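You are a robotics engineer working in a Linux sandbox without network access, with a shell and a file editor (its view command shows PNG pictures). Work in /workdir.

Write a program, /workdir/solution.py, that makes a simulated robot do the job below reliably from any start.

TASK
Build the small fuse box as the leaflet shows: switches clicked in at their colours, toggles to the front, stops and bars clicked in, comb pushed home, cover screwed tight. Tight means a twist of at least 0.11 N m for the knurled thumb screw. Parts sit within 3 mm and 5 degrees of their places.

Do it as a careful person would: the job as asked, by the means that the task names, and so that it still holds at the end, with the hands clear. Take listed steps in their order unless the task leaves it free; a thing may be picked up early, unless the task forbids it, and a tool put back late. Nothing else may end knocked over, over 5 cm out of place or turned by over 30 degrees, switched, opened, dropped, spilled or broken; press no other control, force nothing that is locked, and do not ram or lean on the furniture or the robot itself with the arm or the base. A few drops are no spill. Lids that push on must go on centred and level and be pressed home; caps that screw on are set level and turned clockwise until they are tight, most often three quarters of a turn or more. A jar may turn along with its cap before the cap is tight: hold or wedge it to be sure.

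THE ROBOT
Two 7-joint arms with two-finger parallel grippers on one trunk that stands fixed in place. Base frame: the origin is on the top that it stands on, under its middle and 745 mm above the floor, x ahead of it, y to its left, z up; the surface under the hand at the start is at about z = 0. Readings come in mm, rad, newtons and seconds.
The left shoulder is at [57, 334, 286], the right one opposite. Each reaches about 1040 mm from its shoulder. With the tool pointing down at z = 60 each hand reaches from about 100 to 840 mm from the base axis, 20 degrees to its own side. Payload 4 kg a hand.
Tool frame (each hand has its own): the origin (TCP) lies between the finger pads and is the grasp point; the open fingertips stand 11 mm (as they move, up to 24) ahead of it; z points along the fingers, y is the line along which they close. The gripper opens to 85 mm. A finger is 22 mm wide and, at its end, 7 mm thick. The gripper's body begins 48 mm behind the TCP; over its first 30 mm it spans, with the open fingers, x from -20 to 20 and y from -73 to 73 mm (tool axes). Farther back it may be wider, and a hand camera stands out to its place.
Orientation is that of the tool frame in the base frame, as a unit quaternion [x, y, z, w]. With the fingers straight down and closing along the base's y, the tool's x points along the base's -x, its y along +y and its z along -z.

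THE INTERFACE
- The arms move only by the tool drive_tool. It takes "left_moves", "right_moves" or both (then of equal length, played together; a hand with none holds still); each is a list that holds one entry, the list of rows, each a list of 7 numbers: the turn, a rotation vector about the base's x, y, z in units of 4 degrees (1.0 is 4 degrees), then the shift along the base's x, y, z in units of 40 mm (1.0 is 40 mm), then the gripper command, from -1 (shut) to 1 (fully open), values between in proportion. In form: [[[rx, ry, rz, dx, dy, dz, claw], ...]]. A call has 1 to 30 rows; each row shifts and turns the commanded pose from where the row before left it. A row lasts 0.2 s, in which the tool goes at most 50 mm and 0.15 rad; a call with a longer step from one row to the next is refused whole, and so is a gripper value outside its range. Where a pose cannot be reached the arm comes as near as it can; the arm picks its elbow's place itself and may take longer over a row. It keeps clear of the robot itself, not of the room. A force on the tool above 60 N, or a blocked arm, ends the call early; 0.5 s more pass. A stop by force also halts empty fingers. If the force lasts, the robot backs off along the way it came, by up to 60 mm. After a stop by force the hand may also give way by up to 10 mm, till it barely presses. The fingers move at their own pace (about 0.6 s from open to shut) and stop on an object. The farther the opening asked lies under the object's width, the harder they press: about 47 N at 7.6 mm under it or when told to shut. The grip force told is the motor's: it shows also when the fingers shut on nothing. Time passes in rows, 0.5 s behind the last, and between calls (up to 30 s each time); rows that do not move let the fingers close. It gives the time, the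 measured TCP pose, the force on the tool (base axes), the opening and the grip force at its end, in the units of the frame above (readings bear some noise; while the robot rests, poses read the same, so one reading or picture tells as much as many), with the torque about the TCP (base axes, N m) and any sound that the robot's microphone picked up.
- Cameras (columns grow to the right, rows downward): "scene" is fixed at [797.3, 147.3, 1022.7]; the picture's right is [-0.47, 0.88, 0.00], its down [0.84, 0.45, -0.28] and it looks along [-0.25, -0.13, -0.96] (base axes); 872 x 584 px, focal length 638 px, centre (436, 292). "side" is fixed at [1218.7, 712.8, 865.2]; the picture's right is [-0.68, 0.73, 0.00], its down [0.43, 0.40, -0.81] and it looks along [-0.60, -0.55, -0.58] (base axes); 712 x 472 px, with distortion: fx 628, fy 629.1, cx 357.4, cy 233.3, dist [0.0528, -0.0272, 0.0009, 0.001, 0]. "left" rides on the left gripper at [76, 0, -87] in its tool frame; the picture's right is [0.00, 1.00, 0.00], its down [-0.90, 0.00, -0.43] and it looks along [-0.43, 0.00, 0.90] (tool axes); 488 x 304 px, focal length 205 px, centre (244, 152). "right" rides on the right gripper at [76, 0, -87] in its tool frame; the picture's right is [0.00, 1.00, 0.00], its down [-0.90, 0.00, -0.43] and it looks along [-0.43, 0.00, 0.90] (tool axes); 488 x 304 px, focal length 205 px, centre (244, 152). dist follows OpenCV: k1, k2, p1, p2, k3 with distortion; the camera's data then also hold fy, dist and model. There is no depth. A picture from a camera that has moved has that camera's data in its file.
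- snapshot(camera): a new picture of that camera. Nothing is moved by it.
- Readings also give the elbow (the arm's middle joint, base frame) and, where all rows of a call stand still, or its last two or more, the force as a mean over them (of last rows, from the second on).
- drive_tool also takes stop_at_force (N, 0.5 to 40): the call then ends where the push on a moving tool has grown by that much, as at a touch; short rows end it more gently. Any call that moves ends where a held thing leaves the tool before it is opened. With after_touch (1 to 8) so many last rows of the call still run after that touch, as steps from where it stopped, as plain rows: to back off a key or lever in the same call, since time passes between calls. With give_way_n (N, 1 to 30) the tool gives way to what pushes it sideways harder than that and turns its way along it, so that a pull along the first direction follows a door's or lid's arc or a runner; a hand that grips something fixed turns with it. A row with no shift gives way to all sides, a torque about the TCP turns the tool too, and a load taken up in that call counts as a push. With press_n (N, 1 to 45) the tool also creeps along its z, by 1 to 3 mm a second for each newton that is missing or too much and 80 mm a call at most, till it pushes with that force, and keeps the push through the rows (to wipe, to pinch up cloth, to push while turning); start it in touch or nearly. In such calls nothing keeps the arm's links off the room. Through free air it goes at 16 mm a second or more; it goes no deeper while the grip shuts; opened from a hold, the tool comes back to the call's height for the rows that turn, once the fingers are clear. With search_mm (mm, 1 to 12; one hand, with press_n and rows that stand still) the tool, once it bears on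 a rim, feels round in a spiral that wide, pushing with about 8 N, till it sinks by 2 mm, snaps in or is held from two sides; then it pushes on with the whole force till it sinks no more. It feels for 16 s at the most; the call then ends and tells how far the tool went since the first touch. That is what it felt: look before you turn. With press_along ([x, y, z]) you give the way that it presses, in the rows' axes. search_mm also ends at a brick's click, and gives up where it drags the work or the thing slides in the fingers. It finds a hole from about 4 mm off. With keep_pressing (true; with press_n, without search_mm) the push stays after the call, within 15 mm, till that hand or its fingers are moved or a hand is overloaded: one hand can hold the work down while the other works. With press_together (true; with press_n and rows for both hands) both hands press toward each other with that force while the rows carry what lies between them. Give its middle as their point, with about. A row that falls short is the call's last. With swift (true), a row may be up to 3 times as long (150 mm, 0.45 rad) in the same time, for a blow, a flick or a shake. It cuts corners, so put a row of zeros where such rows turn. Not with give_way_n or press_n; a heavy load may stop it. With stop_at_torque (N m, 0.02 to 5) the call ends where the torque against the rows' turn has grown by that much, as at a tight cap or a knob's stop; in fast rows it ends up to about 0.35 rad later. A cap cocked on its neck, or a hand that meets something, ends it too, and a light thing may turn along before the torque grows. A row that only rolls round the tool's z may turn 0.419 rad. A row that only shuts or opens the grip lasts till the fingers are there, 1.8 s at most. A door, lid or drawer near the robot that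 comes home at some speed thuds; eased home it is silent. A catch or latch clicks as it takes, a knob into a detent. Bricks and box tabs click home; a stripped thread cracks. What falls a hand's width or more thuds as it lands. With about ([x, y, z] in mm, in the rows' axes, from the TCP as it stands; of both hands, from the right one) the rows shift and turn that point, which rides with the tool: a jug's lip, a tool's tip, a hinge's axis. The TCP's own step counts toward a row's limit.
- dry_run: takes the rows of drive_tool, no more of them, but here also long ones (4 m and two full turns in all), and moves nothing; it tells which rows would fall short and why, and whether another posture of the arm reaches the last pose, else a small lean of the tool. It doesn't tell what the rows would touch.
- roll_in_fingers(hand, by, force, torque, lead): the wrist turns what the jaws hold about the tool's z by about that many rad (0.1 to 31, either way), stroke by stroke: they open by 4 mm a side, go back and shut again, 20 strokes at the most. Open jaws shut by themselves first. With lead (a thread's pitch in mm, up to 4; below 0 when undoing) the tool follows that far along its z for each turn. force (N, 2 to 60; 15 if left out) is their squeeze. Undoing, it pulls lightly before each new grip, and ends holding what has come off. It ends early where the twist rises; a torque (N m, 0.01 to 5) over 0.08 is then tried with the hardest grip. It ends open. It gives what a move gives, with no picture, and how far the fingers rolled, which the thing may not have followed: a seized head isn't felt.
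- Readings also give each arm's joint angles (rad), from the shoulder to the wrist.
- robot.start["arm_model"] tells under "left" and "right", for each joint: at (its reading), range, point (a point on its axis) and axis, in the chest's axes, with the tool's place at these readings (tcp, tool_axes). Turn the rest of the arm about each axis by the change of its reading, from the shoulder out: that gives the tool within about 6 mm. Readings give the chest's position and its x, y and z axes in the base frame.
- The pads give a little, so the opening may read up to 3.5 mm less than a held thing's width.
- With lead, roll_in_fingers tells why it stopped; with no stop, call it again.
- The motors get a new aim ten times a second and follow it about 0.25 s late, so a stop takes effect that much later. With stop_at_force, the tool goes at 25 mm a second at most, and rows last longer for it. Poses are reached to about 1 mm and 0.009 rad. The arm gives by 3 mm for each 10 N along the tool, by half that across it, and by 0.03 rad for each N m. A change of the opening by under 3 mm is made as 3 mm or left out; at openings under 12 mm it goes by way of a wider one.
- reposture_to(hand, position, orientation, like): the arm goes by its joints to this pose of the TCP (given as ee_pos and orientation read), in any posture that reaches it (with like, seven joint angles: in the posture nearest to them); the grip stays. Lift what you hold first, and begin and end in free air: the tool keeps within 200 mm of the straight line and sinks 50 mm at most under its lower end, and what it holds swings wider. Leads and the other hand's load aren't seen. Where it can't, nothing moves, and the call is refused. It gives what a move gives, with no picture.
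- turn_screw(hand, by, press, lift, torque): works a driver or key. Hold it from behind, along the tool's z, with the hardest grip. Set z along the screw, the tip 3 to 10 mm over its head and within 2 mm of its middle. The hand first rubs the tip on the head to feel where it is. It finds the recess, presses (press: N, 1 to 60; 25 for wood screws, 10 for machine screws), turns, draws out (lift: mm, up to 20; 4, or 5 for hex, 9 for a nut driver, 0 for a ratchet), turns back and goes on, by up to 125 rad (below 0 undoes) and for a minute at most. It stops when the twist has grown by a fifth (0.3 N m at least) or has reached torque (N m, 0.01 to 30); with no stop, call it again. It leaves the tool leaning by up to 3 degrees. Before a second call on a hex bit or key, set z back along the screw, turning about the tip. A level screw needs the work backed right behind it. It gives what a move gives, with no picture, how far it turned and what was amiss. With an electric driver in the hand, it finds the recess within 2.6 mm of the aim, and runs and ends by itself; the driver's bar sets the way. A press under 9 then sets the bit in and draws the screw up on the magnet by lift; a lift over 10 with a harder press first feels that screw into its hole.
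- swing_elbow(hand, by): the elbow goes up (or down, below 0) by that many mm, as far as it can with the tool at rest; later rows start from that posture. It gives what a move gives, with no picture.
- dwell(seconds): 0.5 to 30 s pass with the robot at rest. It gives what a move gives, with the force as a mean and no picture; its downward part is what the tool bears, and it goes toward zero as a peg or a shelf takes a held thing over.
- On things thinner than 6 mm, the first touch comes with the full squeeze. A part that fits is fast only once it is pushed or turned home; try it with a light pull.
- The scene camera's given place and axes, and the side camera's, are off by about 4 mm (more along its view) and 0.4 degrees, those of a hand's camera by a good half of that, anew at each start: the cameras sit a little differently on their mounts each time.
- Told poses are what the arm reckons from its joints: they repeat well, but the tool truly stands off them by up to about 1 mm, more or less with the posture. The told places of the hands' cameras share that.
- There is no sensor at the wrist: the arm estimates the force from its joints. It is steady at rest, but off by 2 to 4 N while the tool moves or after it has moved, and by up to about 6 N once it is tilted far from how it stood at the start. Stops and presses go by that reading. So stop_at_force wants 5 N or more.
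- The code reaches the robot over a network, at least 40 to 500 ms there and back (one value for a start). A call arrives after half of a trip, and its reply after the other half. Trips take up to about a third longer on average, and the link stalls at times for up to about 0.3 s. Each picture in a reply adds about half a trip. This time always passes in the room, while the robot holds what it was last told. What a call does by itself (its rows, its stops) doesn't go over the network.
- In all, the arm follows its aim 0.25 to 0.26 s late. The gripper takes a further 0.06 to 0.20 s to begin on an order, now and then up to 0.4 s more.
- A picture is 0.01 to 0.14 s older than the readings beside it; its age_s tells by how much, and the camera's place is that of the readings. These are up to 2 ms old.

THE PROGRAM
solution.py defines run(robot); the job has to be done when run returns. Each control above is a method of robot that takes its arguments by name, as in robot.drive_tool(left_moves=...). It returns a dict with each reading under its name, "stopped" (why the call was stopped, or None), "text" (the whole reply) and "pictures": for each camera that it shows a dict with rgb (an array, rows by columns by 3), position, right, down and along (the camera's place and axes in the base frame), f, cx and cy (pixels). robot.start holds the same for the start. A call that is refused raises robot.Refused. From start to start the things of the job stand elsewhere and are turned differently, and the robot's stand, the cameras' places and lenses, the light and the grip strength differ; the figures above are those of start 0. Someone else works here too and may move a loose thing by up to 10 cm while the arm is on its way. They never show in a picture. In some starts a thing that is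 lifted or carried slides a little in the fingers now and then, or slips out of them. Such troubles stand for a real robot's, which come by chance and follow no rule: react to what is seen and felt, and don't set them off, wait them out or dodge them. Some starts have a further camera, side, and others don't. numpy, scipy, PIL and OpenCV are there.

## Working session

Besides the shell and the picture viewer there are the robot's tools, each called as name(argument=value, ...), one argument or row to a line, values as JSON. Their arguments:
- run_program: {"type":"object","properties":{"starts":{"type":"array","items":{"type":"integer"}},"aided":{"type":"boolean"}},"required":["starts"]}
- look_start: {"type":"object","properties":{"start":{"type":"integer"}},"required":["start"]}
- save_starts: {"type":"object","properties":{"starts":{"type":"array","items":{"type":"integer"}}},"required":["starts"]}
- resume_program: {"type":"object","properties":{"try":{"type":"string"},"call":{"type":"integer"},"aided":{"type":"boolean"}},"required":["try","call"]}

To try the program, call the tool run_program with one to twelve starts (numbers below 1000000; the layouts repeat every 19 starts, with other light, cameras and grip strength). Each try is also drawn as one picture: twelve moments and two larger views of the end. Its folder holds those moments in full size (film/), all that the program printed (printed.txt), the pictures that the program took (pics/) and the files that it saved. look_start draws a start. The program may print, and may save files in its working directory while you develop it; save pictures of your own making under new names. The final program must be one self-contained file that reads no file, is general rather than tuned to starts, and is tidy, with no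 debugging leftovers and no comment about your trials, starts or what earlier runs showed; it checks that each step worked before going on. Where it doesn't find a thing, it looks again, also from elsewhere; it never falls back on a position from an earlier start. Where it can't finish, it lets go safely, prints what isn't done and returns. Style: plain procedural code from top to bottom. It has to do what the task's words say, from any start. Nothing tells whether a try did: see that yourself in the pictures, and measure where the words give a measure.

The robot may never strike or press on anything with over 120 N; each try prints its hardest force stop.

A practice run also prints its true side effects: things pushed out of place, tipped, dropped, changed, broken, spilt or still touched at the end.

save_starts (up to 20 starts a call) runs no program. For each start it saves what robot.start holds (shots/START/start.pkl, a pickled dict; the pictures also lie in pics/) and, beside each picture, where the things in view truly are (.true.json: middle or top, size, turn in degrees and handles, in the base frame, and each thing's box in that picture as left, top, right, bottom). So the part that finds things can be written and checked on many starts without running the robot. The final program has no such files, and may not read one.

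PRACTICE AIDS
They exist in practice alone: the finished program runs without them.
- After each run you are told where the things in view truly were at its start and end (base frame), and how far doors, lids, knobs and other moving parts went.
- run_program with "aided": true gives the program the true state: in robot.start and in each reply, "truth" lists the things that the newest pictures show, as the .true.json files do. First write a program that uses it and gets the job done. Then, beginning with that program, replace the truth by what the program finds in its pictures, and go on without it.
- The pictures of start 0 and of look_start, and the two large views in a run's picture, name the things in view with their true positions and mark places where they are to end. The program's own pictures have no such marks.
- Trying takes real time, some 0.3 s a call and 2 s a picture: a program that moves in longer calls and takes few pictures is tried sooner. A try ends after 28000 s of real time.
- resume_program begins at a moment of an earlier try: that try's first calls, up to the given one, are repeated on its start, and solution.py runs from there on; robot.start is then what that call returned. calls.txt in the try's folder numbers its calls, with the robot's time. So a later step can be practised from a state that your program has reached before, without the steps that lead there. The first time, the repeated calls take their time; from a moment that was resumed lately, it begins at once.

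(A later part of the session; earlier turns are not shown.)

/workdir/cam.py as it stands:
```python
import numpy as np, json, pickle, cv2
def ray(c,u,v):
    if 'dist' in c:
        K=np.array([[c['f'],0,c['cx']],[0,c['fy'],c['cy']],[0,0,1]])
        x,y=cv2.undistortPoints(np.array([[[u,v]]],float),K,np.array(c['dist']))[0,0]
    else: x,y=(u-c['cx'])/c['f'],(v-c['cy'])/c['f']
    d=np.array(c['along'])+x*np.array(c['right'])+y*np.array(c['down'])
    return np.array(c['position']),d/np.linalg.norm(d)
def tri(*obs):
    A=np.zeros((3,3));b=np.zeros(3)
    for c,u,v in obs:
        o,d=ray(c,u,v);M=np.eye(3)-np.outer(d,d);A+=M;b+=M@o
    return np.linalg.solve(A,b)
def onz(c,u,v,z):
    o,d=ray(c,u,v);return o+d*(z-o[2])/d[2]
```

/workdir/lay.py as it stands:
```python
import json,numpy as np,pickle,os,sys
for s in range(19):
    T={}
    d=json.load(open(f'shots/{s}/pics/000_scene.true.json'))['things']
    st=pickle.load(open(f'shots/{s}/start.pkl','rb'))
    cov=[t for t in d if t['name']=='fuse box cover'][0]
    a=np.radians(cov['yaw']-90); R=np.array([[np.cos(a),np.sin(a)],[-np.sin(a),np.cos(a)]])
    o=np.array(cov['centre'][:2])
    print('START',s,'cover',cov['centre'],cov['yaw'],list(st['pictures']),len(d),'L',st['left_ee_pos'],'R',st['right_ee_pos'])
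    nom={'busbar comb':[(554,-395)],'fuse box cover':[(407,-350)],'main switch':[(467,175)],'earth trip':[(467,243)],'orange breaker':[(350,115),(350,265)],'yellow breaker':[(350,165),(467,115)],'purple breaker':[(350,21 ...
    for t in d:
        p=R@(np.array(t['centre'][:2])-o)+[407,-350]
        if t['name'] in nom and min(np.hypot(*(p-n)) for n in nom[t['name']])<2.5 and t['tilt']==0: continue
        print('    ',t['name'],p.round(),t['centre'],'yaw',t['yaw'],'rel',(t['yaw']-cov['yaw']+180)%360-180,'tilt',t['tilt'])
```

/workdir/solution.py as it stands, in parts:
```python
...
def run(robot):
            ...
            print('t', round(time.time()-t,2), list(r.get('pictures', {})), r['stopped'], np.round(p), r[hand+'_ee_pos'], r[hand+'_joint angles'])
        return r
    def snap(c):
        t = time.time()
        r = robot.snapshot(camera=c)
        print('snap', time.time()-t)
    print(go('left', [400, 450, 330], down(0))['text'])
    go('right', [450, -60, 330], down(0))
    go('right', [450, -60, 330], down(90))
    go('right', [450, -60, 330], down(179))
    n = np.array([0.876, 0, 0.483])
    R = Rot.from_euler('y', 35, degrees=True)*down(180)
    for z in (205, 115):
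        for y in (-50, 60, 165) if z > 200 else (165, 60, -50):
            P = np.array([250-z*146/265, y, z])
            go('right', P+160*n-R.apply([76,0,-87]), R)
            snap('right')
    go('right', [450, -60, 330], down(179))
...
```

```bash
cd /workdir && head -c 900 runs/003_start15/printed.txt; ls runs/003_start15 runs/003_start15/pics; head -5 runs/003_start15/calls.txt | cut -c1-200; sed -i 's/down(90))/down(-90))/; s/down(179))/down(-179))/; s/, r\[hand+._joint angles.\])/)/; s/print(go(.left., \[400, 450, 330\], down(0))\[.text.\])/go("left", [400, 450, 330], down(0))/' solution.py
```

```text
/workdir/runs/003_start15 ['.link', 'solution.py', 'printed.txt', 'pics'] 3.13.15 (main, Aug  5 2026, 12:25:43) [GCC 15.3.0] True
['Refused', 'start']
dict_keys(['stopped', 'text', 'clock', 'left_ee_pos', 'left_orientation', 'left_wrist_force', 'left_ft_torque', 'left_grip_width', 'left_finger_force', 'left_joint angles', 'left_elbow', 'right_ee_pos', 'right_orientation', 'right_wrist_force', 'right_ft_torque', 'right_grip_width', 'right_finger_force', 'right_joint angles', 'right_elbow', 'chest position', 'chest axes', 'pictures', 'arm_model'])
t 1.4 [] None [400 450 330] [399.5, 450.6, 329.8] [-1.323, 0.391, -1.367, 1.625, 0.384, 1.438, 3.063]
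clock: 2.2
left_ee_pos: [399.5, 450.6, 329.8]
left_orientation: [0.0, 1.0, -0.001, 0.002]
left_wrist_force: [1.8, -0.5, 0.1]
left_ft_torque: [0.07, 0.18, -0.05]
left_grip_width: 85.3
left_finger_force: 0.1
left_joint angles: [-1.323, 0.391, -1.36runs/003_start15:
calls.txt
film
film.png
pics
printed.txt
solution.py

runs/003_start15/pics:
000_left.json
000_left.png
000_right.json
000_right.png
000_scene.json
000_scene.png
000_side.json
000_side.png
007_right.json
007_right.png
009_right.json
009_right.png
012_right.json
012_right.png
014_right.json
014_right.png
016_right.json
016_right.png
019_right.json
019_right.png
1 2.2 s drive_tool
2 3.6 s drive_tool
3 7.1 s drive_tool
4 8.3 s drive_tool
5 9.5 s drive_tool
```

run_program(
  starts=[15],
)

```text
start 15: the program ran to its end; ended at 29 s after 18 calls; force stops 0; side effects: none; picture: runs/004_start15/film.png
truly, at the start (base frame, mm): fuse box base middle [443.0, -60.0, 46.0], turned 90.0 degrees; busbar comb middle [554.0, -395.0, 16.0], turned 90.0 degrees; fuse box cover middle [407.0, -350.0, 43.0], turned 90.0 degrees; main switch middle [467.0, 175.0, 46.0], turned 90.0 degrees; earth trip middle [467.0, 243.0, 46.0], turned 90.0 degrees; orange breaker middle [350.0, 115.0, 46.0], turned 90.0 degrees; yellow breaker middle [350.0, 165.0, 46.0], turned 90.0 degrees; yellow breaker middle [467.0, 115.0, 46.0], turned 90.0 degrees; orange breaker middle [350.0, 265.0, 46.0], turned 90.0 degrees; purple breaker middle [350.0, 215.0, 46.0], turned 90.0 degrees; purple breaker middle [350.0, 315.0, 46.0], turned 90.0 degrees; rail end stop middle [446.0, 315.0, 26.0], turned 180.0 degrees; rail end stop middle [488.0, 315.0, 26.0], turned 180.0 degrees; neutral bar middle [555.0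, 155.0, 20.0], turned 90.0 degrees; earth bar middle [546.0, 280.0, 16.0], turned 93.0 degrees; knurled thumb screw middle [560.0, -270.0, 22.0], turned 148.0 degrees
truly, at the end (base frame, mm): fuse box base middle [443.0, -60.0, 46.0], turned 90.0 degrees; busbar comb middle [554.0, -395.0, 16.0], turned 90.0 degrees; fuse box cover middle [407.0, -350.0, 43.0], turned 90.0 degrees; main switch middle [467.0, 175.0, 46.0], turned 90.0 degrees; earth trip middle [467.0, 243.0, 46.0], turned 90.0 degrees; orange breaker middle [350.0, 115.0, 46.0], turned 90.0 degrees; yellow breaker middle [350.0, 165.0, 46.0], turned 90.0 degrees; yellow breaker middle [467.0, 115.0, 46.0], turned 90.0 degrees; orange breaker middle [350.0, 265.0, 46.0], turned 90.0 degrees; purple breaker middle [350.0, 215.0, 46.0], turned 90.0 degrees; purple breaker middle [350.0, 315.0, 46.0], turned 90.0 degrees; rail end stop middle [446.0, 315.0, 26.0], turned 180.0 degrees; rail end stop middle [488.0, 315.0, 26.0], turned 180.0 degrees; neutral bar middle [555.0, 155.0, 20.0], turned 90.0 degrees; earth bar middle [546.0, 280.0, 16.0], turned 93.0 degrees; knurled thumb screw middle [560.0, -270.0, 22.0], turned 148.0 degrees
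/workdir/runs/004_start15 ['.link', 'solution.py', 'printed.txt', 'pics'] 3.13.15 (main, Aug  5 2026, 12:25:43) [GCC 15.3.0] True
['Refused', 'start']
dict_keys(['stopped', 'text', 'clock', 'left_ee_pos', 'left_orientation', 'left_wrist_force', 'left_ft_torque', 'left_grip_width', 'left_finger_force', 'left_joint angles', 'left_elbow', 'right_ee_pos', 'right_orientation', 'right_wrist_force', 'right_ft_torque', 'right_grip_width', 'right_finger_force', 'right_joint angles', 'right_elbow', 'chest position', 'chest axes', 'pictures', 'arm_model'])
t 1.37 [] None [400 450 330] [399.7, 450.5, 329.6]
t 0.86 [] None [450 -60 330] [450.0, -59.7, 330.1]
t 1.99 [] None [450 -60 330] [450.2, -59.8, 330.3]
t 2.41 [] None [450 -60 330] [450.0, -60.0, 330.3]
t 1.74 [] None [165. -50. 255.] [164.7, -50.1, 254.4]
snap 0.8258213996887207
t 1.15 [] None [165.  60. 255.] [164.8, 60.8, 254.7]
snap 0.626842737197876
t 1.11 [] None [165. 165. 255.] [165.4, 163.8, 254.4]
snap 0.5701174736022949
t 1.17 [] None [215. 165. 165.] [214.9, 165.3, 165.6]
snap 0.7052314281463623
t 1.18 [] None [215.  60. 165.] [214.6, 59.4, 164.4]
snap 0.6324844360351562
t 1.1 [] None [215. -50. 165.] [215.0, -49.7, 164.7]
snap 0.695134162902832
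t 1.65 [] None [450 -60 330] [450.4, -59.7, 329.8]
{'stopped': None, 'text': 'every row is in reach', 'every row is in reach': '', 'pictures': {}}
```

```bash
cd /workdir && cat > mont.py <<'E'
import sys,glob
from PIL import Image, ImageDraw
def mont(files,out,cols=2,scale=2,crop=None):
    ims=[Image.open(f).convert('RGB') for f in files]
    if crop: ims=[i.crop(crop) for i in ims]
    w=max(i.width for i in ims);h=max(i.height for i in ims);w=int(w*scale);h=int(h*scale)
    M=Image.new('RGB',(w*cols,h*((len(ims)+cols-1)//cols)))
    for k,(i,f) in enumerate(zip(ims,files)):
        i=i.resize((int(i.width*scale),int(i.height*scale)),Image.BICUBIC)
        ImageDraw.Draw(i).text((3,3),f.split('/')[-1],fill=(255,0,255))
        M.paste(i,((k%cols)*w,(k//cols)*h))
    M.save(out)
if __name__=='__main__':
    a=sys.argv
    crop=tuple(map(int,a[3].split(','))) if ',' in a[3] else None
    mont(a[4:] if crop else a[3:],'/workdir/pics/v.png',int(a[1]),float(a[2]),crop)
E
python3 mont.py 2 2 $(ls runs/004_start15/pics/*right.png | tail -6)
```

```text
(no output)
```

View /workdir/pics/v.png

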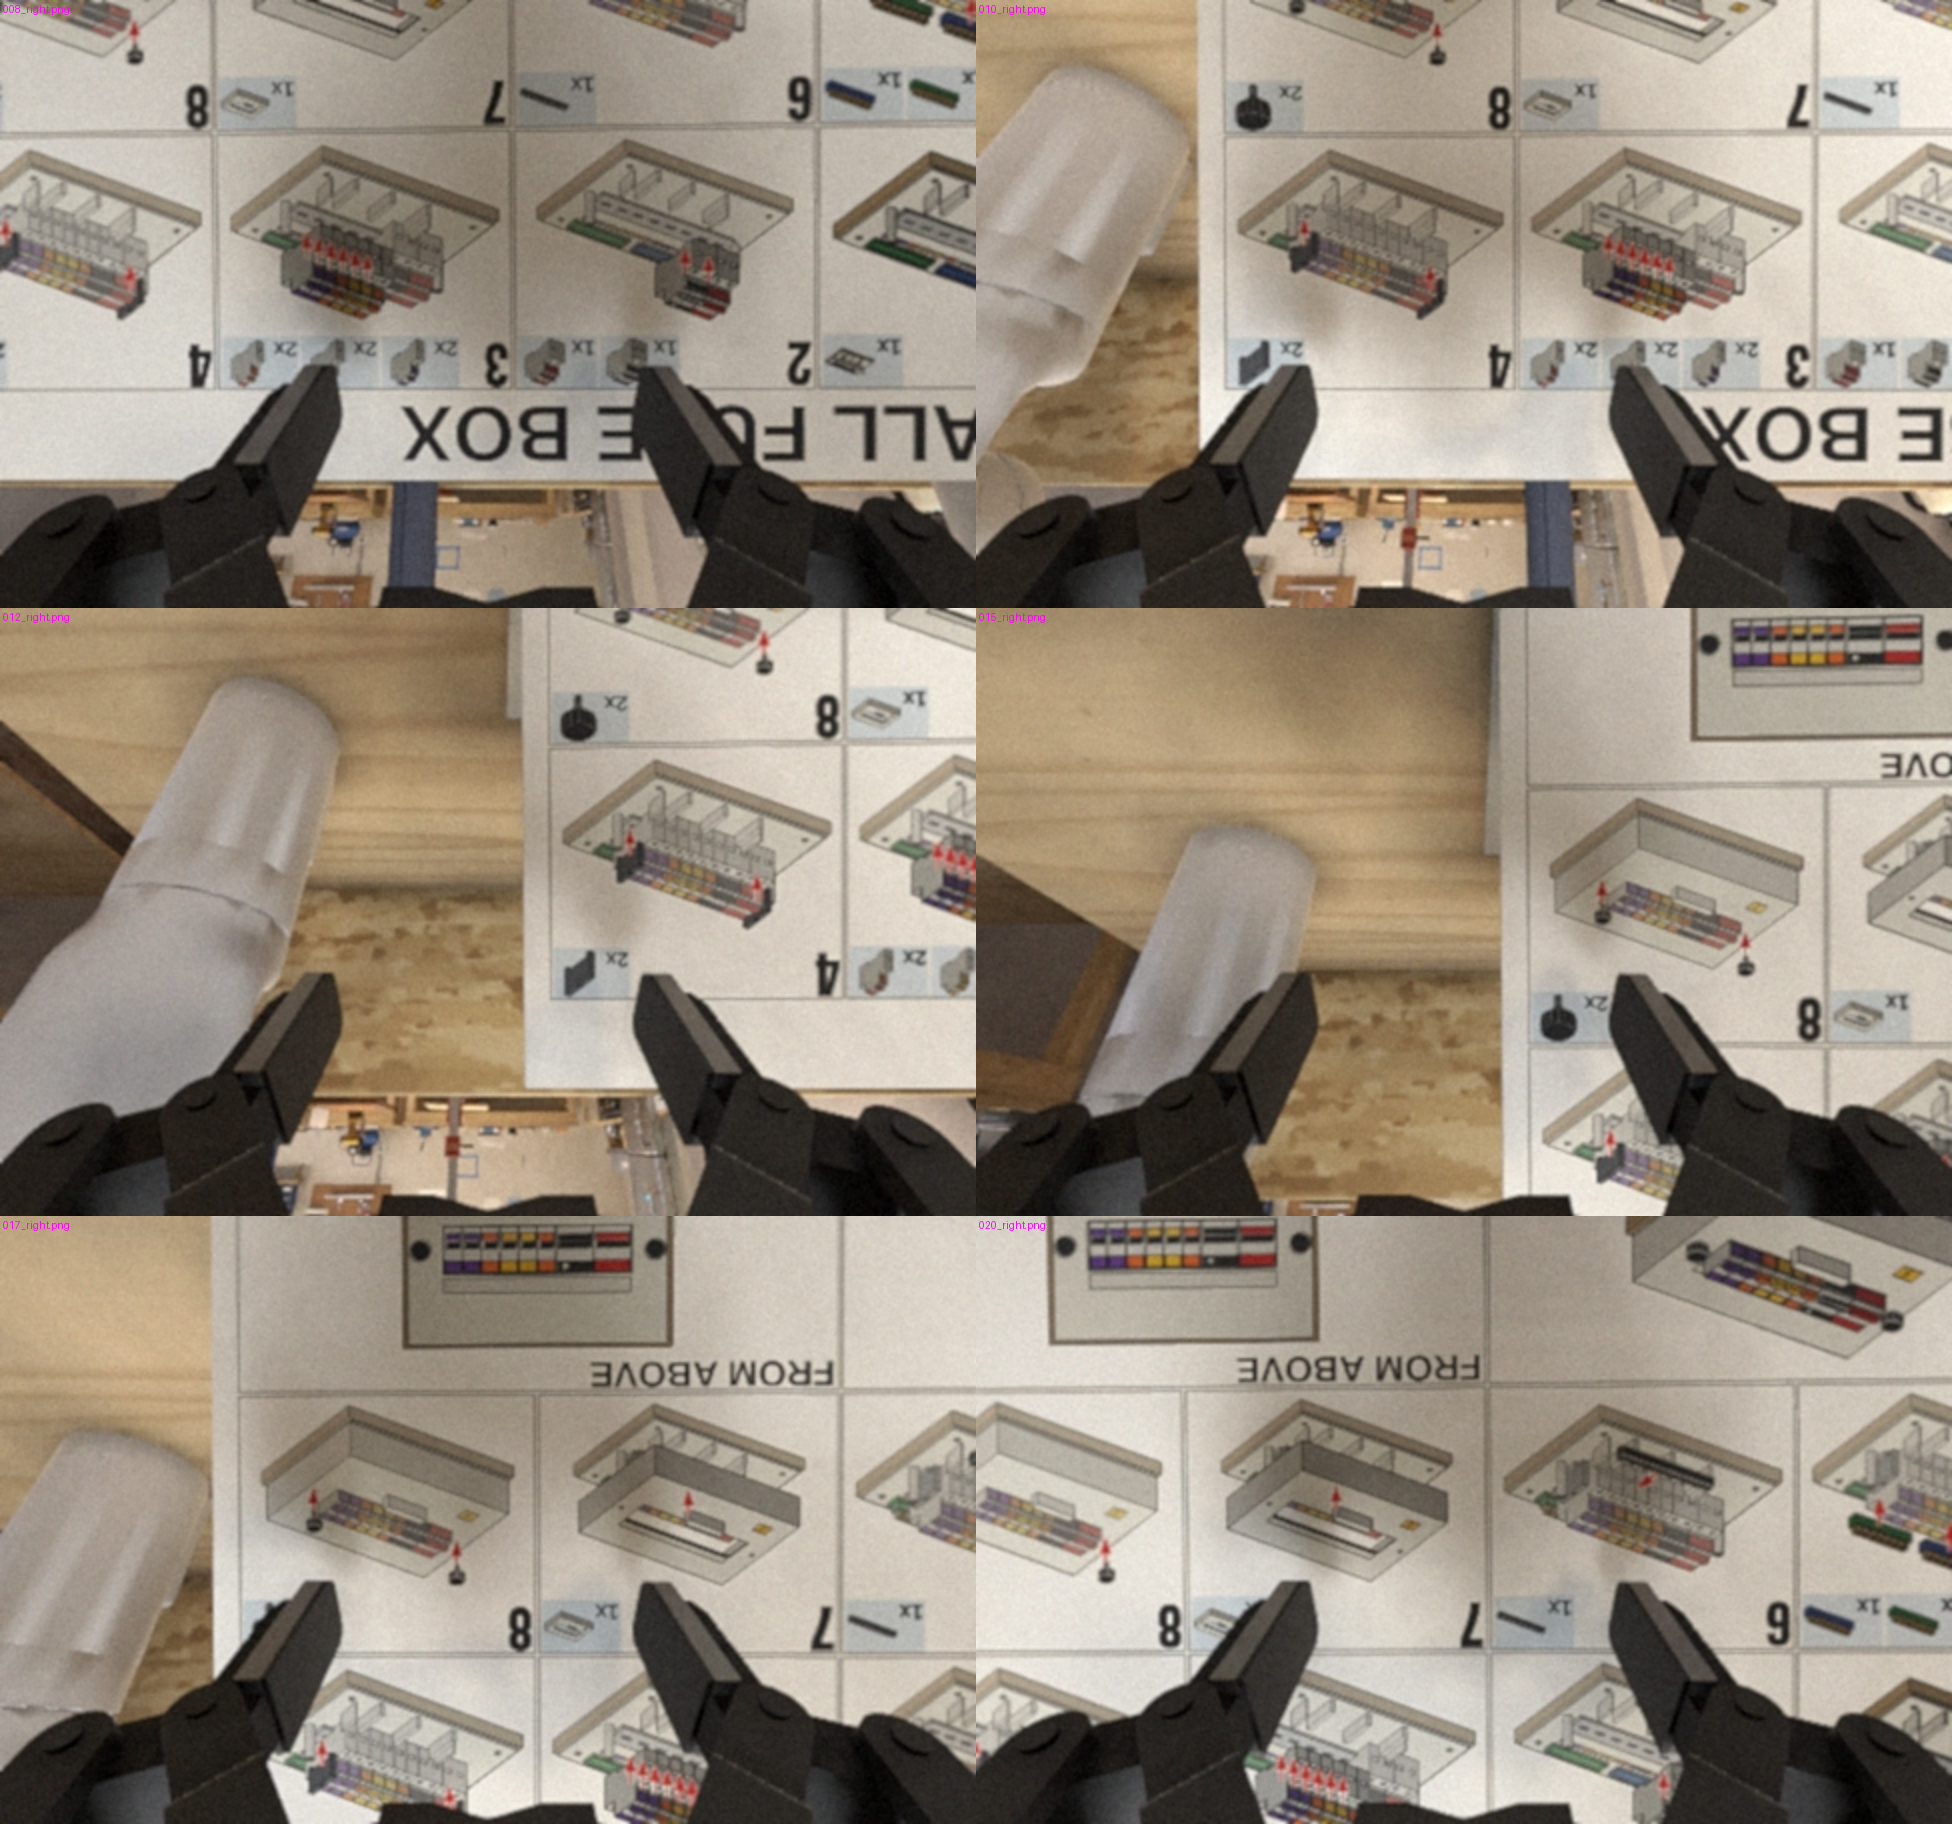

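```bash
cd /workdir
cat > solution.py <<'E'
import numpy as np
from scipy.spatial.transform import Rotation as Rot

def pose(yaw, tilt):
    return Rot.from_euler('z', yaw, degrees=True) * Rot.from_euler('y', -tilt, degrees=True) * Rot.from_quat([0, 1, 0, 0])

def run(robot):
    S = dict(robot.start)
    Y = {'left': [0, 0], 'right': [0, 0]}
    def go(hand, p, yaw, tilt=0, g=1):
        p0 = np.array(S[hand+'_ee_pos']); R0 = Rot.from_quat(S[hand+'_orientation'])
        y0, t0 = Y[hand]
        d = np.array(p)-p0
        n = int(max(np.linalg.norm(d)/45, np.hypot(yaw-y0, tilt-t0)/7))+1
        rows = []
        for i in range(1, n+1):
            R = pose(y0+(yaw-y0)*i/n, t0+(tilt-t0)*i/n)
            rows.append(list(np.degrees((R*R0.inv()).as_rotvec())/4)+list(d/40/n)+[g]); R0 = R
        Y[hand] = [yaw, tilt]
        for i in range(0, n, 30):
            r = robot.drive_tool(**{hand+'_moves': [rows[i:i+30]]}); S.update(r)
        if r['stopped'] or np.linalg.norm(np.array(r[hand+'_ee_pos'])-p) > 3: print('short', p, r[hand+'_ee_pos'], r['stopped'])
    def look(hand, target, dist, yaw, tilt, g=1):
        R = pose(yaw, tilt)
        c = np.array(target) - dist*R.apply([-0.55, 0, 0.835]) 
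        c = np.array(target) - dist*R.apply([-0.25, 0, 0.968])
        p = c - R.apply([76, 0, -87])
        p0 = np.array(S[hand+'_ee_pos'])
        if abs(yaw-Y[hand][0]) > 1 or np.linalg.norm(p-p0) > 60:
            go(hand, [p0[0], p0[1], max(p0[2], 160)], *Y[hand], g)
            go(hand, [p[0], p[1], max(p[2], 160)], yaw, tilt, g)
        go(hand, p, yaw, tilt, g)
        robot.snapshot(camera=hand)
        print(hand, target, yaw, tilt, p.round())
    go('left', [400, 400, 300], 0)
    for yaw, tilt, d in [(0, -14.5, 200), (0, 20, 210), (-90, -14.5, 200), (-90, 25, 210), (-180, -14.5, 200), (-180, 25, 210), (-270, 25, 210)]:
        look('right', [443, -60, 30], d, yaw, tilt)
    look('right', [500, -60, 35], 170, -180, 35)
    look('right', [500, -60, 35], 170, -90, 35)
    look('right', [380, -60, 25], 170, -180, 0)
    look('right', [554, -395, 16], 160, -180, -14.5)
    look('right', [554, -395, 16], 170, -90, 35)
    look('right', [560, -265, 20], 150, -180, 40)
    look('right', [560, -265, 20], 150, -180, -14.5)
    look('right', [407, -350, 60], 200, -180, -14.5)
    look('right', [407, -350, 50], 230, -180, 35)
    look('right', [407, -350, 50], 230, -90, 35)
    go('right', [400, -400, 300], -90)
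    look('left', [467, 175, 60], 170, 0, -14.5)
    look('left', [467, 175, 50], 190, -180, 40)
    look('left', [467, 290, 35], 190, -90, 40)
    look('left', [350, 315, 45], 170, -90, 45)
    look('left', [555, 210, 20], 150, -180, -14.5)
    look('left', [555, 155, 20], 170, -180, 40)
    look('left', [467, 315, 25], 160, -180, 30)
    look('left', [550, 270, 20], 160, -90, 35)
    go('left', [400, 400, 300], -90)
E
```

```text
(no output)
```

run_program(
  starts=[34],
)

```text
start 34: the program crashed; ended at 43 s after 36 calls; force stops 0; side effects: none; picture: runs/005_start34/film.png
truly, at the start (base frame, mm): fuse box base middle [443.0, -60.0, 46.0], turned 90.0 degrees; busbar comb middle [554.0, -395.0, 16.0], turned 90.0 degrees; fuse box cover middle [407.0, -350.0, 43.0], turned 90.0 degrees; main switch middle [467.0, 175.0, 46.0], turned 90.0 degrees; earth trip middle [467.0, 243.0, 46.0], turned 90.0 degrees; orange breaker middle [350.0, 115.0, 46.0], turned 90.0 degrees; yellow breaker middle [350.0, 165.0, 46.0], turned 90.0 degrees; yellow breaker middle [467.0, 115.0, 46.0], turned 90.0 degrees; orange breaker middle [350.0, 265.0, 46.0], turned 90.0 degrees; purple breaker middle [350.0, 215.0, 46.0], turned 90.0 degrees; purple breaker middle [350.0, 315.0, 46.0], turned 90.0 degrees; rail end stop middle [446.0, 315.0, 26.0], turned 180.0 degrees; rail end stop middle [488.0, 315.0, 26.0], turned 180.0 degrees; neutral bar middle [555.0, 155.0, 20.0], turned 90.0 degrees; earth bar middle [546.0, 280.0, 16.0], turned 93.0 degrees; knurled thumb screw middle [560.0, -270.0, 22.0], turned 148.0 degrees
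truly, at the end (base frame, mm): fuse box base middle [443.0, -60.0, 46.0], turned 90.0 degrees; busbar comb middle [554.0, -395.0, 16.0], turned 90.0 degrees; fuse box cover middle [407.0, -350.0, 43.0], turned 90.0 degrees; main switch middle [467.0, 175.0, 46.0], turned 90.0 degrees; earth trip middle [467.0, 243.0, 46.0], turned 90.0 degrees; orange breaker middle [350.0, 115.0, 46.0], turned 90.0 degrees; yellow breaker middle [350.0, 165.0, 46.0], turned 90.0 degrees; yellow breaker middle [467.0, 115.0, 46.0], turned 90.0 degrees; orange breaker middle [350.0, 265.0, 46.0], turned 90.0 degrees; purple breaker middle [350.0, 215.0, 46.0], turned 90.0 degrees; purple breaker middle [350.0, 315.0, 46.0], turned 90.0 degrees; rail end stop middle [446.0, 315.0, 26.0], turned 180.0 degrees; rail end stop middle [488.0, 315.0, 26.0], turned 180.0 degrees; neutral bar middle [555.0, 155.0, 20.0], turned 90.0 degrees; earth bar middle [546.0, 280.0, 16.0], turned 93.0 degrees; knurled thumb screw middle [560.0, -270.0, 22.0], turned 148.0 degrees
right [443, -60, 30] 0 -14.5 [495. -60. 127.]
right [443, -60, 30] 0 20 [425. -60. 147.]
right [443, -60, 30] -90 -14.5 [ 443. -112.  127.]
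right [443, -60, 30] -90 25 [443. -32. 145.]
right [443, -60, 30] -180 -14.5 [391. -60. 127.]
right [443, -60, 30] -180 25 [471. -60. 145.]
right [443, -60, 30] -270 25 [443. -88. 145.]
right [500, -60, 35] -180 35 [517. -60. 118.]
short [np.float64(500.0), np.float64(-42.9550050802941), 160] [513.3, -57.2, 159.0] None
Traceback (most recent call last):
  File "solution.py", line 39, in run
    look('right', [500, -60, 35], 170, -90, 35)
    ~~~~^^^^^^^^^^^^^^^^^^^^^^^^^^^^^^^^^^^^^^^
  File "solution.py", line 32, in look
    go(hand, p, yaw, tilt, g)
    ~~^^^^^^^^^^^^^^^^^^^^^^^
  File "solution.py", line 21, in go
    r = robot.drive_tool(**{hand+'_moves': [rows[i:i+30]]}); S.update(r)
Refused: row 1 steps farther than a row can; nothing moved
```

```bash
cd /workdir && python3 mont.py 2 2 $(ls runs/005_start34/pics/*right.png | tail -8 | sed -n '1p;2p;4p;6p;7p;8p')
```

```text
(no output)
```

View /workdir/pics/v.png

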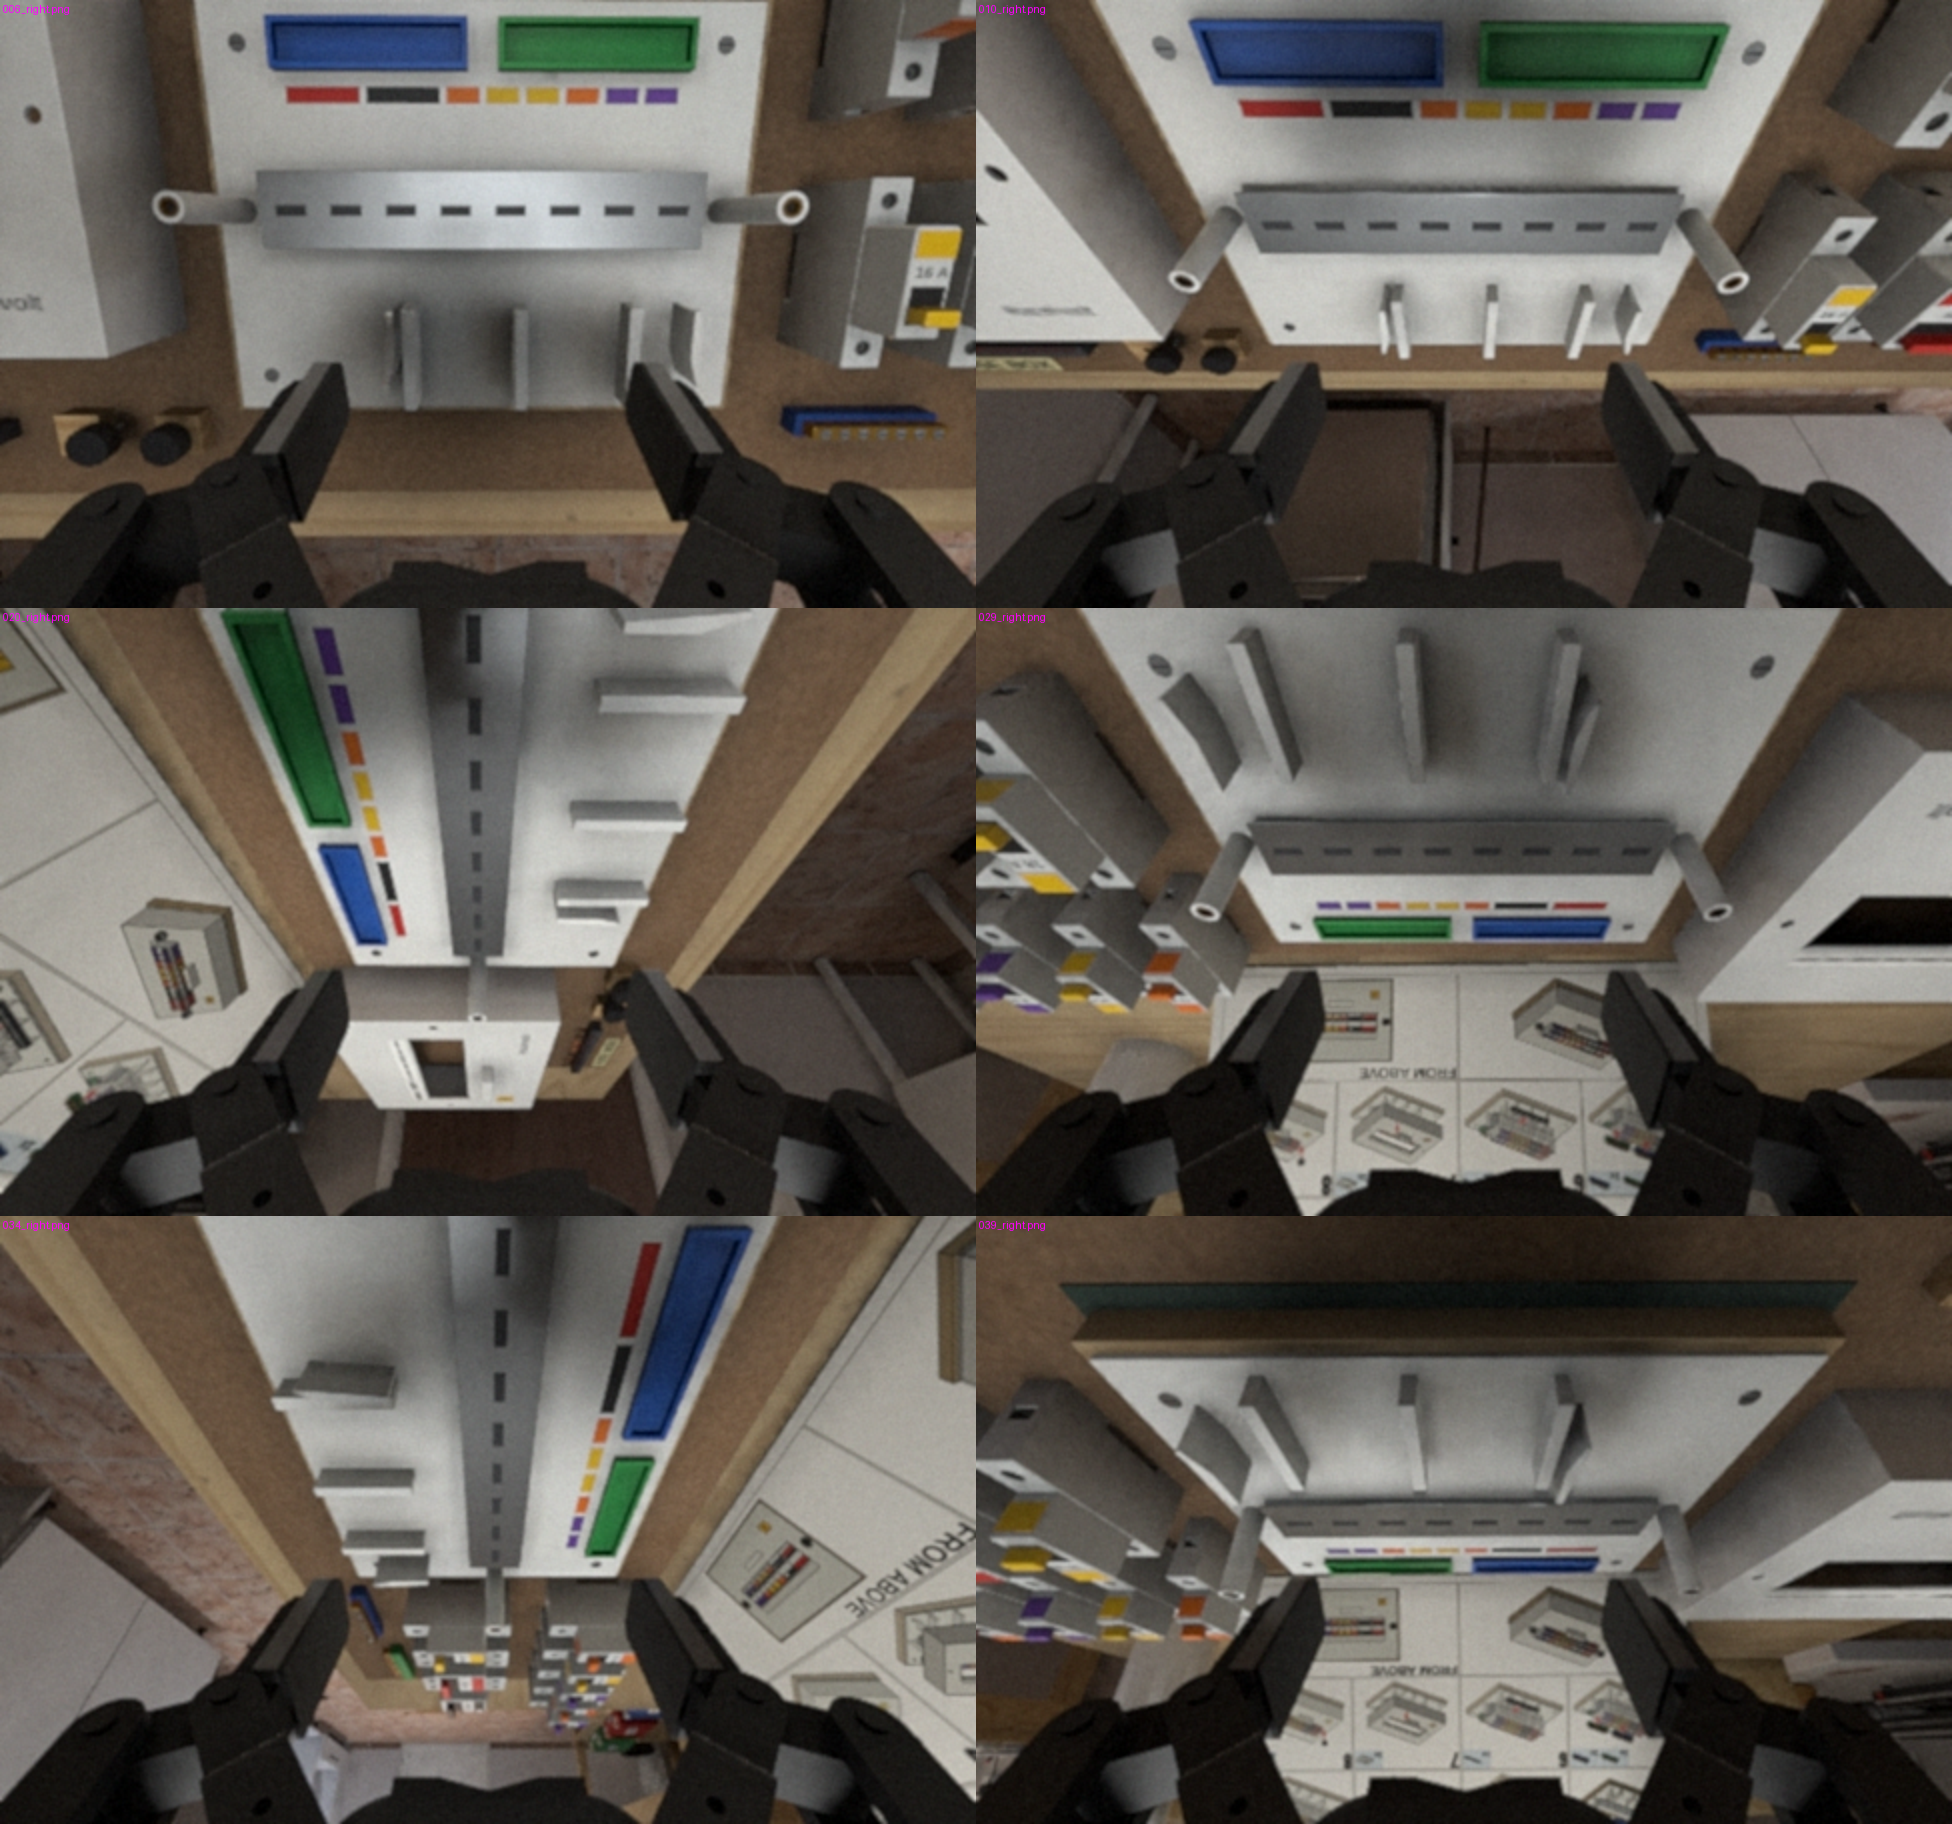

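save_starts(
  starts=[19,20,21,22,23,24,25,26,27,28,29,30,31,32,33,34,35,36,37,38],
)

```text
shots/19: start.pkl, pics/000_scene.true.json, pics/000_right.true.json, pics/000_left.true.json, pics/000_side.true.json
shots/20: start.pkl, pics/000_scene.true.json, pics/000_right.true.json, pics/000_left.true.json, pics/000_side.true.json
shots/21: start.pkl, pics/000_scene.true.json, pics/000_right.true.json, pics/000_left.true.json, pics/000_side.true.json
shots/22: start.pkl, pics/000_scene.true.json, pics/000_right.true.json, pics/000_left.true.json, pics/000_side.true.json
shots/23: start.pkl, pics/000_scene.true.json, pics/000_right.true.json, pics/000_left.true.json, pics/000_side.true.json
shots/24: start.pkl, pics/000_scene.true.json, pics/000_right.true.json, pics/000_left.true.json, pics/000_side.true.json
shots/25: start.pkl, pics/000_scene.true.json, pics/000_right.true.json, pics/000_left.true.json, pics/000_side.true.json
shots/26: start.pkl, pics/000_scene.true.json, pics/000_right.true.json, pics/000_left.true.json, pics/000_side.true.json
shots/27: start.pkl, pics/000_scene.true.json, pics/000_right.true.json, pics/000_left.true.json, pics/000_side.true.json
shots/28: start.pkl, pics/000_scene.true.json, pics/000_right.true.json, pics/000_left.true.json, pics/000_side.true.json
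shots/29: start.pkl, pics/000_scene.true.json, pics/000_right.true.json, pics/000_left.true.json, pics/000_side.true.json
shots/30: start.pkl, pics/000_scene.true.json, pics/000_right.true.json, pics/000_left.true.json, pics/000_side.true.json
shots/31: start.pkl, pics/000_scene.true.json, pics/000_right.true.json, pics/000_left.true.json, pics/000_side.true.json
shots/32: start.pkl, pics/000_scene.true.json, pics/000_right.true.json, pics/000_left.true.json, pics/000_side.true.json
shots/33: start.pkl, pics/000_scene.true.json, pics/000_right.true.json, pics/000_left.true.json, pics/000_side.true.json
shots/34: start.pkl, pics/000_scene.true.json, pics/000_right.true.json, pics/000_left.true.json, pics/000_side.true.json
shots/35: start.pkl, pics/000_scene.true.json, pics/000_right.true.json, pics/000_left.true.json, pics/000_side.true.json
shots/36: start.pkl, pics/000_scene.true.json, pics/000_right.true.json, pics/000_left.true.json, pics/000_side.true.json
shots/37: start.pkl, pics/000_scene.true.json, pics/000_right.true.json, pics/000_left.true.json, pics/000_side.true.json
shots/38: start.pkl, pics/000_scene.true.json, pics/000_right.true.json, pics/000_left.true.json, pics/000_side.true.json
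```

```bash
cd /workdir && python3 -c "
import pickle,numpy as np
from scipy.spatial.transform import Rotation as Rot
np.set_printoptions(precision=2,suppress=True)
for s in range(0,39):
    d=pickle.load(open(f'shots/{s}/start.pkl','rb'))
    o=f'{s} {len(d[\"pictures\"])} '
    for c in ['scene','right','left']:
        p=d['pictures'][c]
        o+=f'| {p[\"rgb\"].shape[1]}x{p[\"rgb\"].shape[0]} f{p[\"f\"]:.0f} {p.get(\"model\",\"\")} {p.get(\"dist\",[0])[0]:.2f} '
        if c=='right':
            R=Rot.from_quat(d[c+'_orientation']).inv()
            o+=f'{R.apply(p[\"position\"]-np.array(d[c+\"_ee_pos\"])).round()} {R.apply(p[\"along\"])}'
    print(o)
"; cat runs/005_start34/pics/006_right.json
```

```text
0 4 | 872x584 f638  0.00 | 488x304 f205  0.00 [ 76.  -1. -88.] [-0.43  0.    0.9 ]| 488x304 f205  0.00 
1 4 | 872x584 f600  0.00 | 488x304 f205  0.00 [ 75.  -0. -87.] [-0.43 -0.    0.9 ]| 488x304 f205  0.00 
2 4 | 872x584 f802  0.00 | 488x304 f205  0.00 [ 76.   1. -88.] [-0.43  0.    0.9 ]| 488x304 f205  0.00 
3 4 | 872x584 f802  0.00 | 488x304 f205  0.00 [ 75.  -0. -87.] [-0.43  0.    0.9 ]| 488x304 f205  0.00 
4 4 | 872x584 f802  0.00 | 488x304 f205  0.00 [ 76.   0. -88.] [-0.43 -0.    0.9 ]| 488x304 f205  0.00 
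5 4 | 872x584 f773  0.00 | 488x304 f205  0.00 [ 76.  -0. -87.] [-0.43 -0.    0.9 ]| 488x304 f205  0.00 
6 4 | 872x584 f576  0.00 | 488x304 f205  0.00 [ 76.   1. -88.] [-0.43  0.    0.9 ]| 488x304 f205  0.00 
7 4 | 872x584 f802  0.00 | 488x304 f205  0.00 [ 76.   1. -88.] [-0.43 -0.    0.9 ]| 488x304 f205  0.00 
8 4 | 872x584 f711  0.00 | 488x304 f205  0.00 [ 76.   0. -88.] [-0.43 -0.    0.9 ]| 488x304 f205  0.00 
9 4 | 872x584 f793  0.00 | 488x304 f205  0.00 [ 76.   0. -88.] [-0.43  0.    0.9 ]| 488x304 f205  0.00 
10 4 | 872x584 f603  0.00 | 488x304 f205  0.00 [ 76.  -0. -88.] [-0.43  0.    0.9 ]| 488x304 f205  0.00 
11 4 | 872x584 f730  0.00 | 488x304 f205  0.00 [ 75.  -0. -88.] [-0.43 -0.    0.9 ]| 488x304 f205  0.00 
12 4 | 872x584 f665  0.00 | 488x304 f205  0.00 [ 76.  -1. -87.] [-0.43  0.    0.9 ]| 488x304 f205  0.00 
13 4 | 872x584 f802  0.00 | 488x304 f205  0.00 [ 77.   0. -88.] [-0.43 -0.    0.9 ]| 488x304 f205  0.00 
14 4 | 872x584 f629  0.00 | 488x304 f205  0.00 [ 75.   0. -88.] [-0.43 -0.    0.9 ]| 488x304 f205  0.00 
15 4 | 872x584 f747  0.00 | 488x304 f205  0.00 [ 75.   1. -88.] [-0.43 -0.    0.9 ]| 488x304 f205  0.00 
16 4 | 872x584 f639  0.00 | 488x304 f205  0.00 [ 76.  -0. -87.] [-0.43  0.    0.9 ]| 488x304 f205  0.00 
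17 4 | 872x584 f665  0.00 | 488x304 f205  0.00 [ 76.  -0. -88.] [-0.43 -0.    0.9 ]| 488x304 f205  0.00 
18 4 | 872x584 f616  0.00 | 488x304 f205  0.00 [ 75.   0. -88.] [-0.43 -0.    0.9 ]| 488x304 f205  0.00 
19 4 | 872x584 f792  0.00 | 488x304 f205  0.00 [ 75.   1. -87.] [-0.43  0.    0.9 ]| 488x304 f205  0.00 
20 4 | 872x584 f546  0.00 | 488x304 f205  0.00 [ 76.   0. -88.] [-0.43 -0.    0.9 ]| 488x304 f205  0.00 
21 4 | 872x584 f606  0.00 | 488x304 f205  0.00 [ 75.  -0. -88.] [-0.43 -0.    0.9 ]| 488x304 f205  0.00 
22 4 | 872x584 f592  0.00 | 488x304 f205  0.00 [ 75.  -0. -88.] [-0.43  0.    0.9 ]| 488x304 f205  0.00 
23 4 | 872x584 f622  0.00 | 488x304 f205  0.00 [ 75.   0. -87.] [-0.43 -0.    0.9 ]| 488x304 f205  0.00 
24 4 | 872x584 f702  0.00 | 488x304 f205  0.00 [ 76.   1. -87.] [-0.43 -0.    0.9 ]| 488x304 f205  0.00 
25 4 | 872x584 f640  0.00 | 488x304 f205  0.00 [ 75.   0. -88.] [-0.43  0.    0.9 ]| 488x304 f205  0.00 
26 4 | 872x584 f756  0.00 | 488x304 f205  0.00 [ 77.  -0. -87.] [-0.43  0.    0.9 ]| 488x304 f205  0.00 
27 4 | 872x584 f659  0.00 | 488x304 f205  0.00 [ 76.  -1. -87.] [-0.43  0.    0.9 ]| 488x304 f205  0.00 
28 4 | 872x584 f615  0.00 | 488x304 f205  0.00 [ 76.  -1. -88.] [-0.43 -0.    0.9 ]| 488x304 f205  0.00 
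29 4 | 872x584 f698  0.00 | 488x304 f205  0.00 [ 75.  -1. -88.] [-0.43 -0.    0.9 ]| 488x304 f205  0.00 
30 4 | 872x584 f802  0.00 | 488x304 f205  0.00 [ 75.  -0. -87.] [-0.43  0.    0.9 ]| 488x304 f205  0.00 
31 4 | 872x584 f574  0.00 | 488x304 f205  0.00 [ 75.  -1. -88.] [-0.43 -0.    0.9 ]| 488x304 f205  0.00 
32 4 | 872x584 f591  0.00 | 488x304 f205  0.00 [ 76.   0. -87.] [-0.43  0.    0.9 ]| 488x304 f205  0.00 
33 4 | 872x584 f802  0.00 | 488x304 f205  0.00 [ 76.   1. -88.] [-0.43 -0.    0.9 ]| 488x304 f205  0.00 
34 4 | 872x584 f573  0.00 | 488x304 f205  0.00 [ 76.  -1. -87.] [-0.43 -0.    0.9 ]| 488x304 f205  0.00 
35 4 | 872x584 f574  0.00 | 488x304 f205  0.00 [ 75.   1. -87.] [-0.43 -0.    0.9 ]| 488x304 f205  0.00 
36 4 | 872x584 f754  0.00 | 488x304 f205  0.00 [ 76.  -0. -88.] [-0.43 -0.    0.9 ]| 488x304 f205  0.00 
37 4 | 872x584 f725  0.00 | 488x304 f205  0.00 [ 76.   1. -88.] [-0.43 -0.    0.9 ]| 488x304 f205  0.00 
38 4 | 872x584 f756  0.00 | 488x304 f205  0.00 [ 77.   0. -87.] [-0.43  0.    0.9 ]| 488x304 f205  0.00 
{"position": [443.0, -59.4, 230.2], "right": [0.0018, 1.0, 0.0027], "down": [0.9821, -0.0023, 0.1886], "along": [0.1886, 0.0023, -0.9821], "f": 204.7, "cx": 244.0, "cy": 152.0, "age_s": 0.125}
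```

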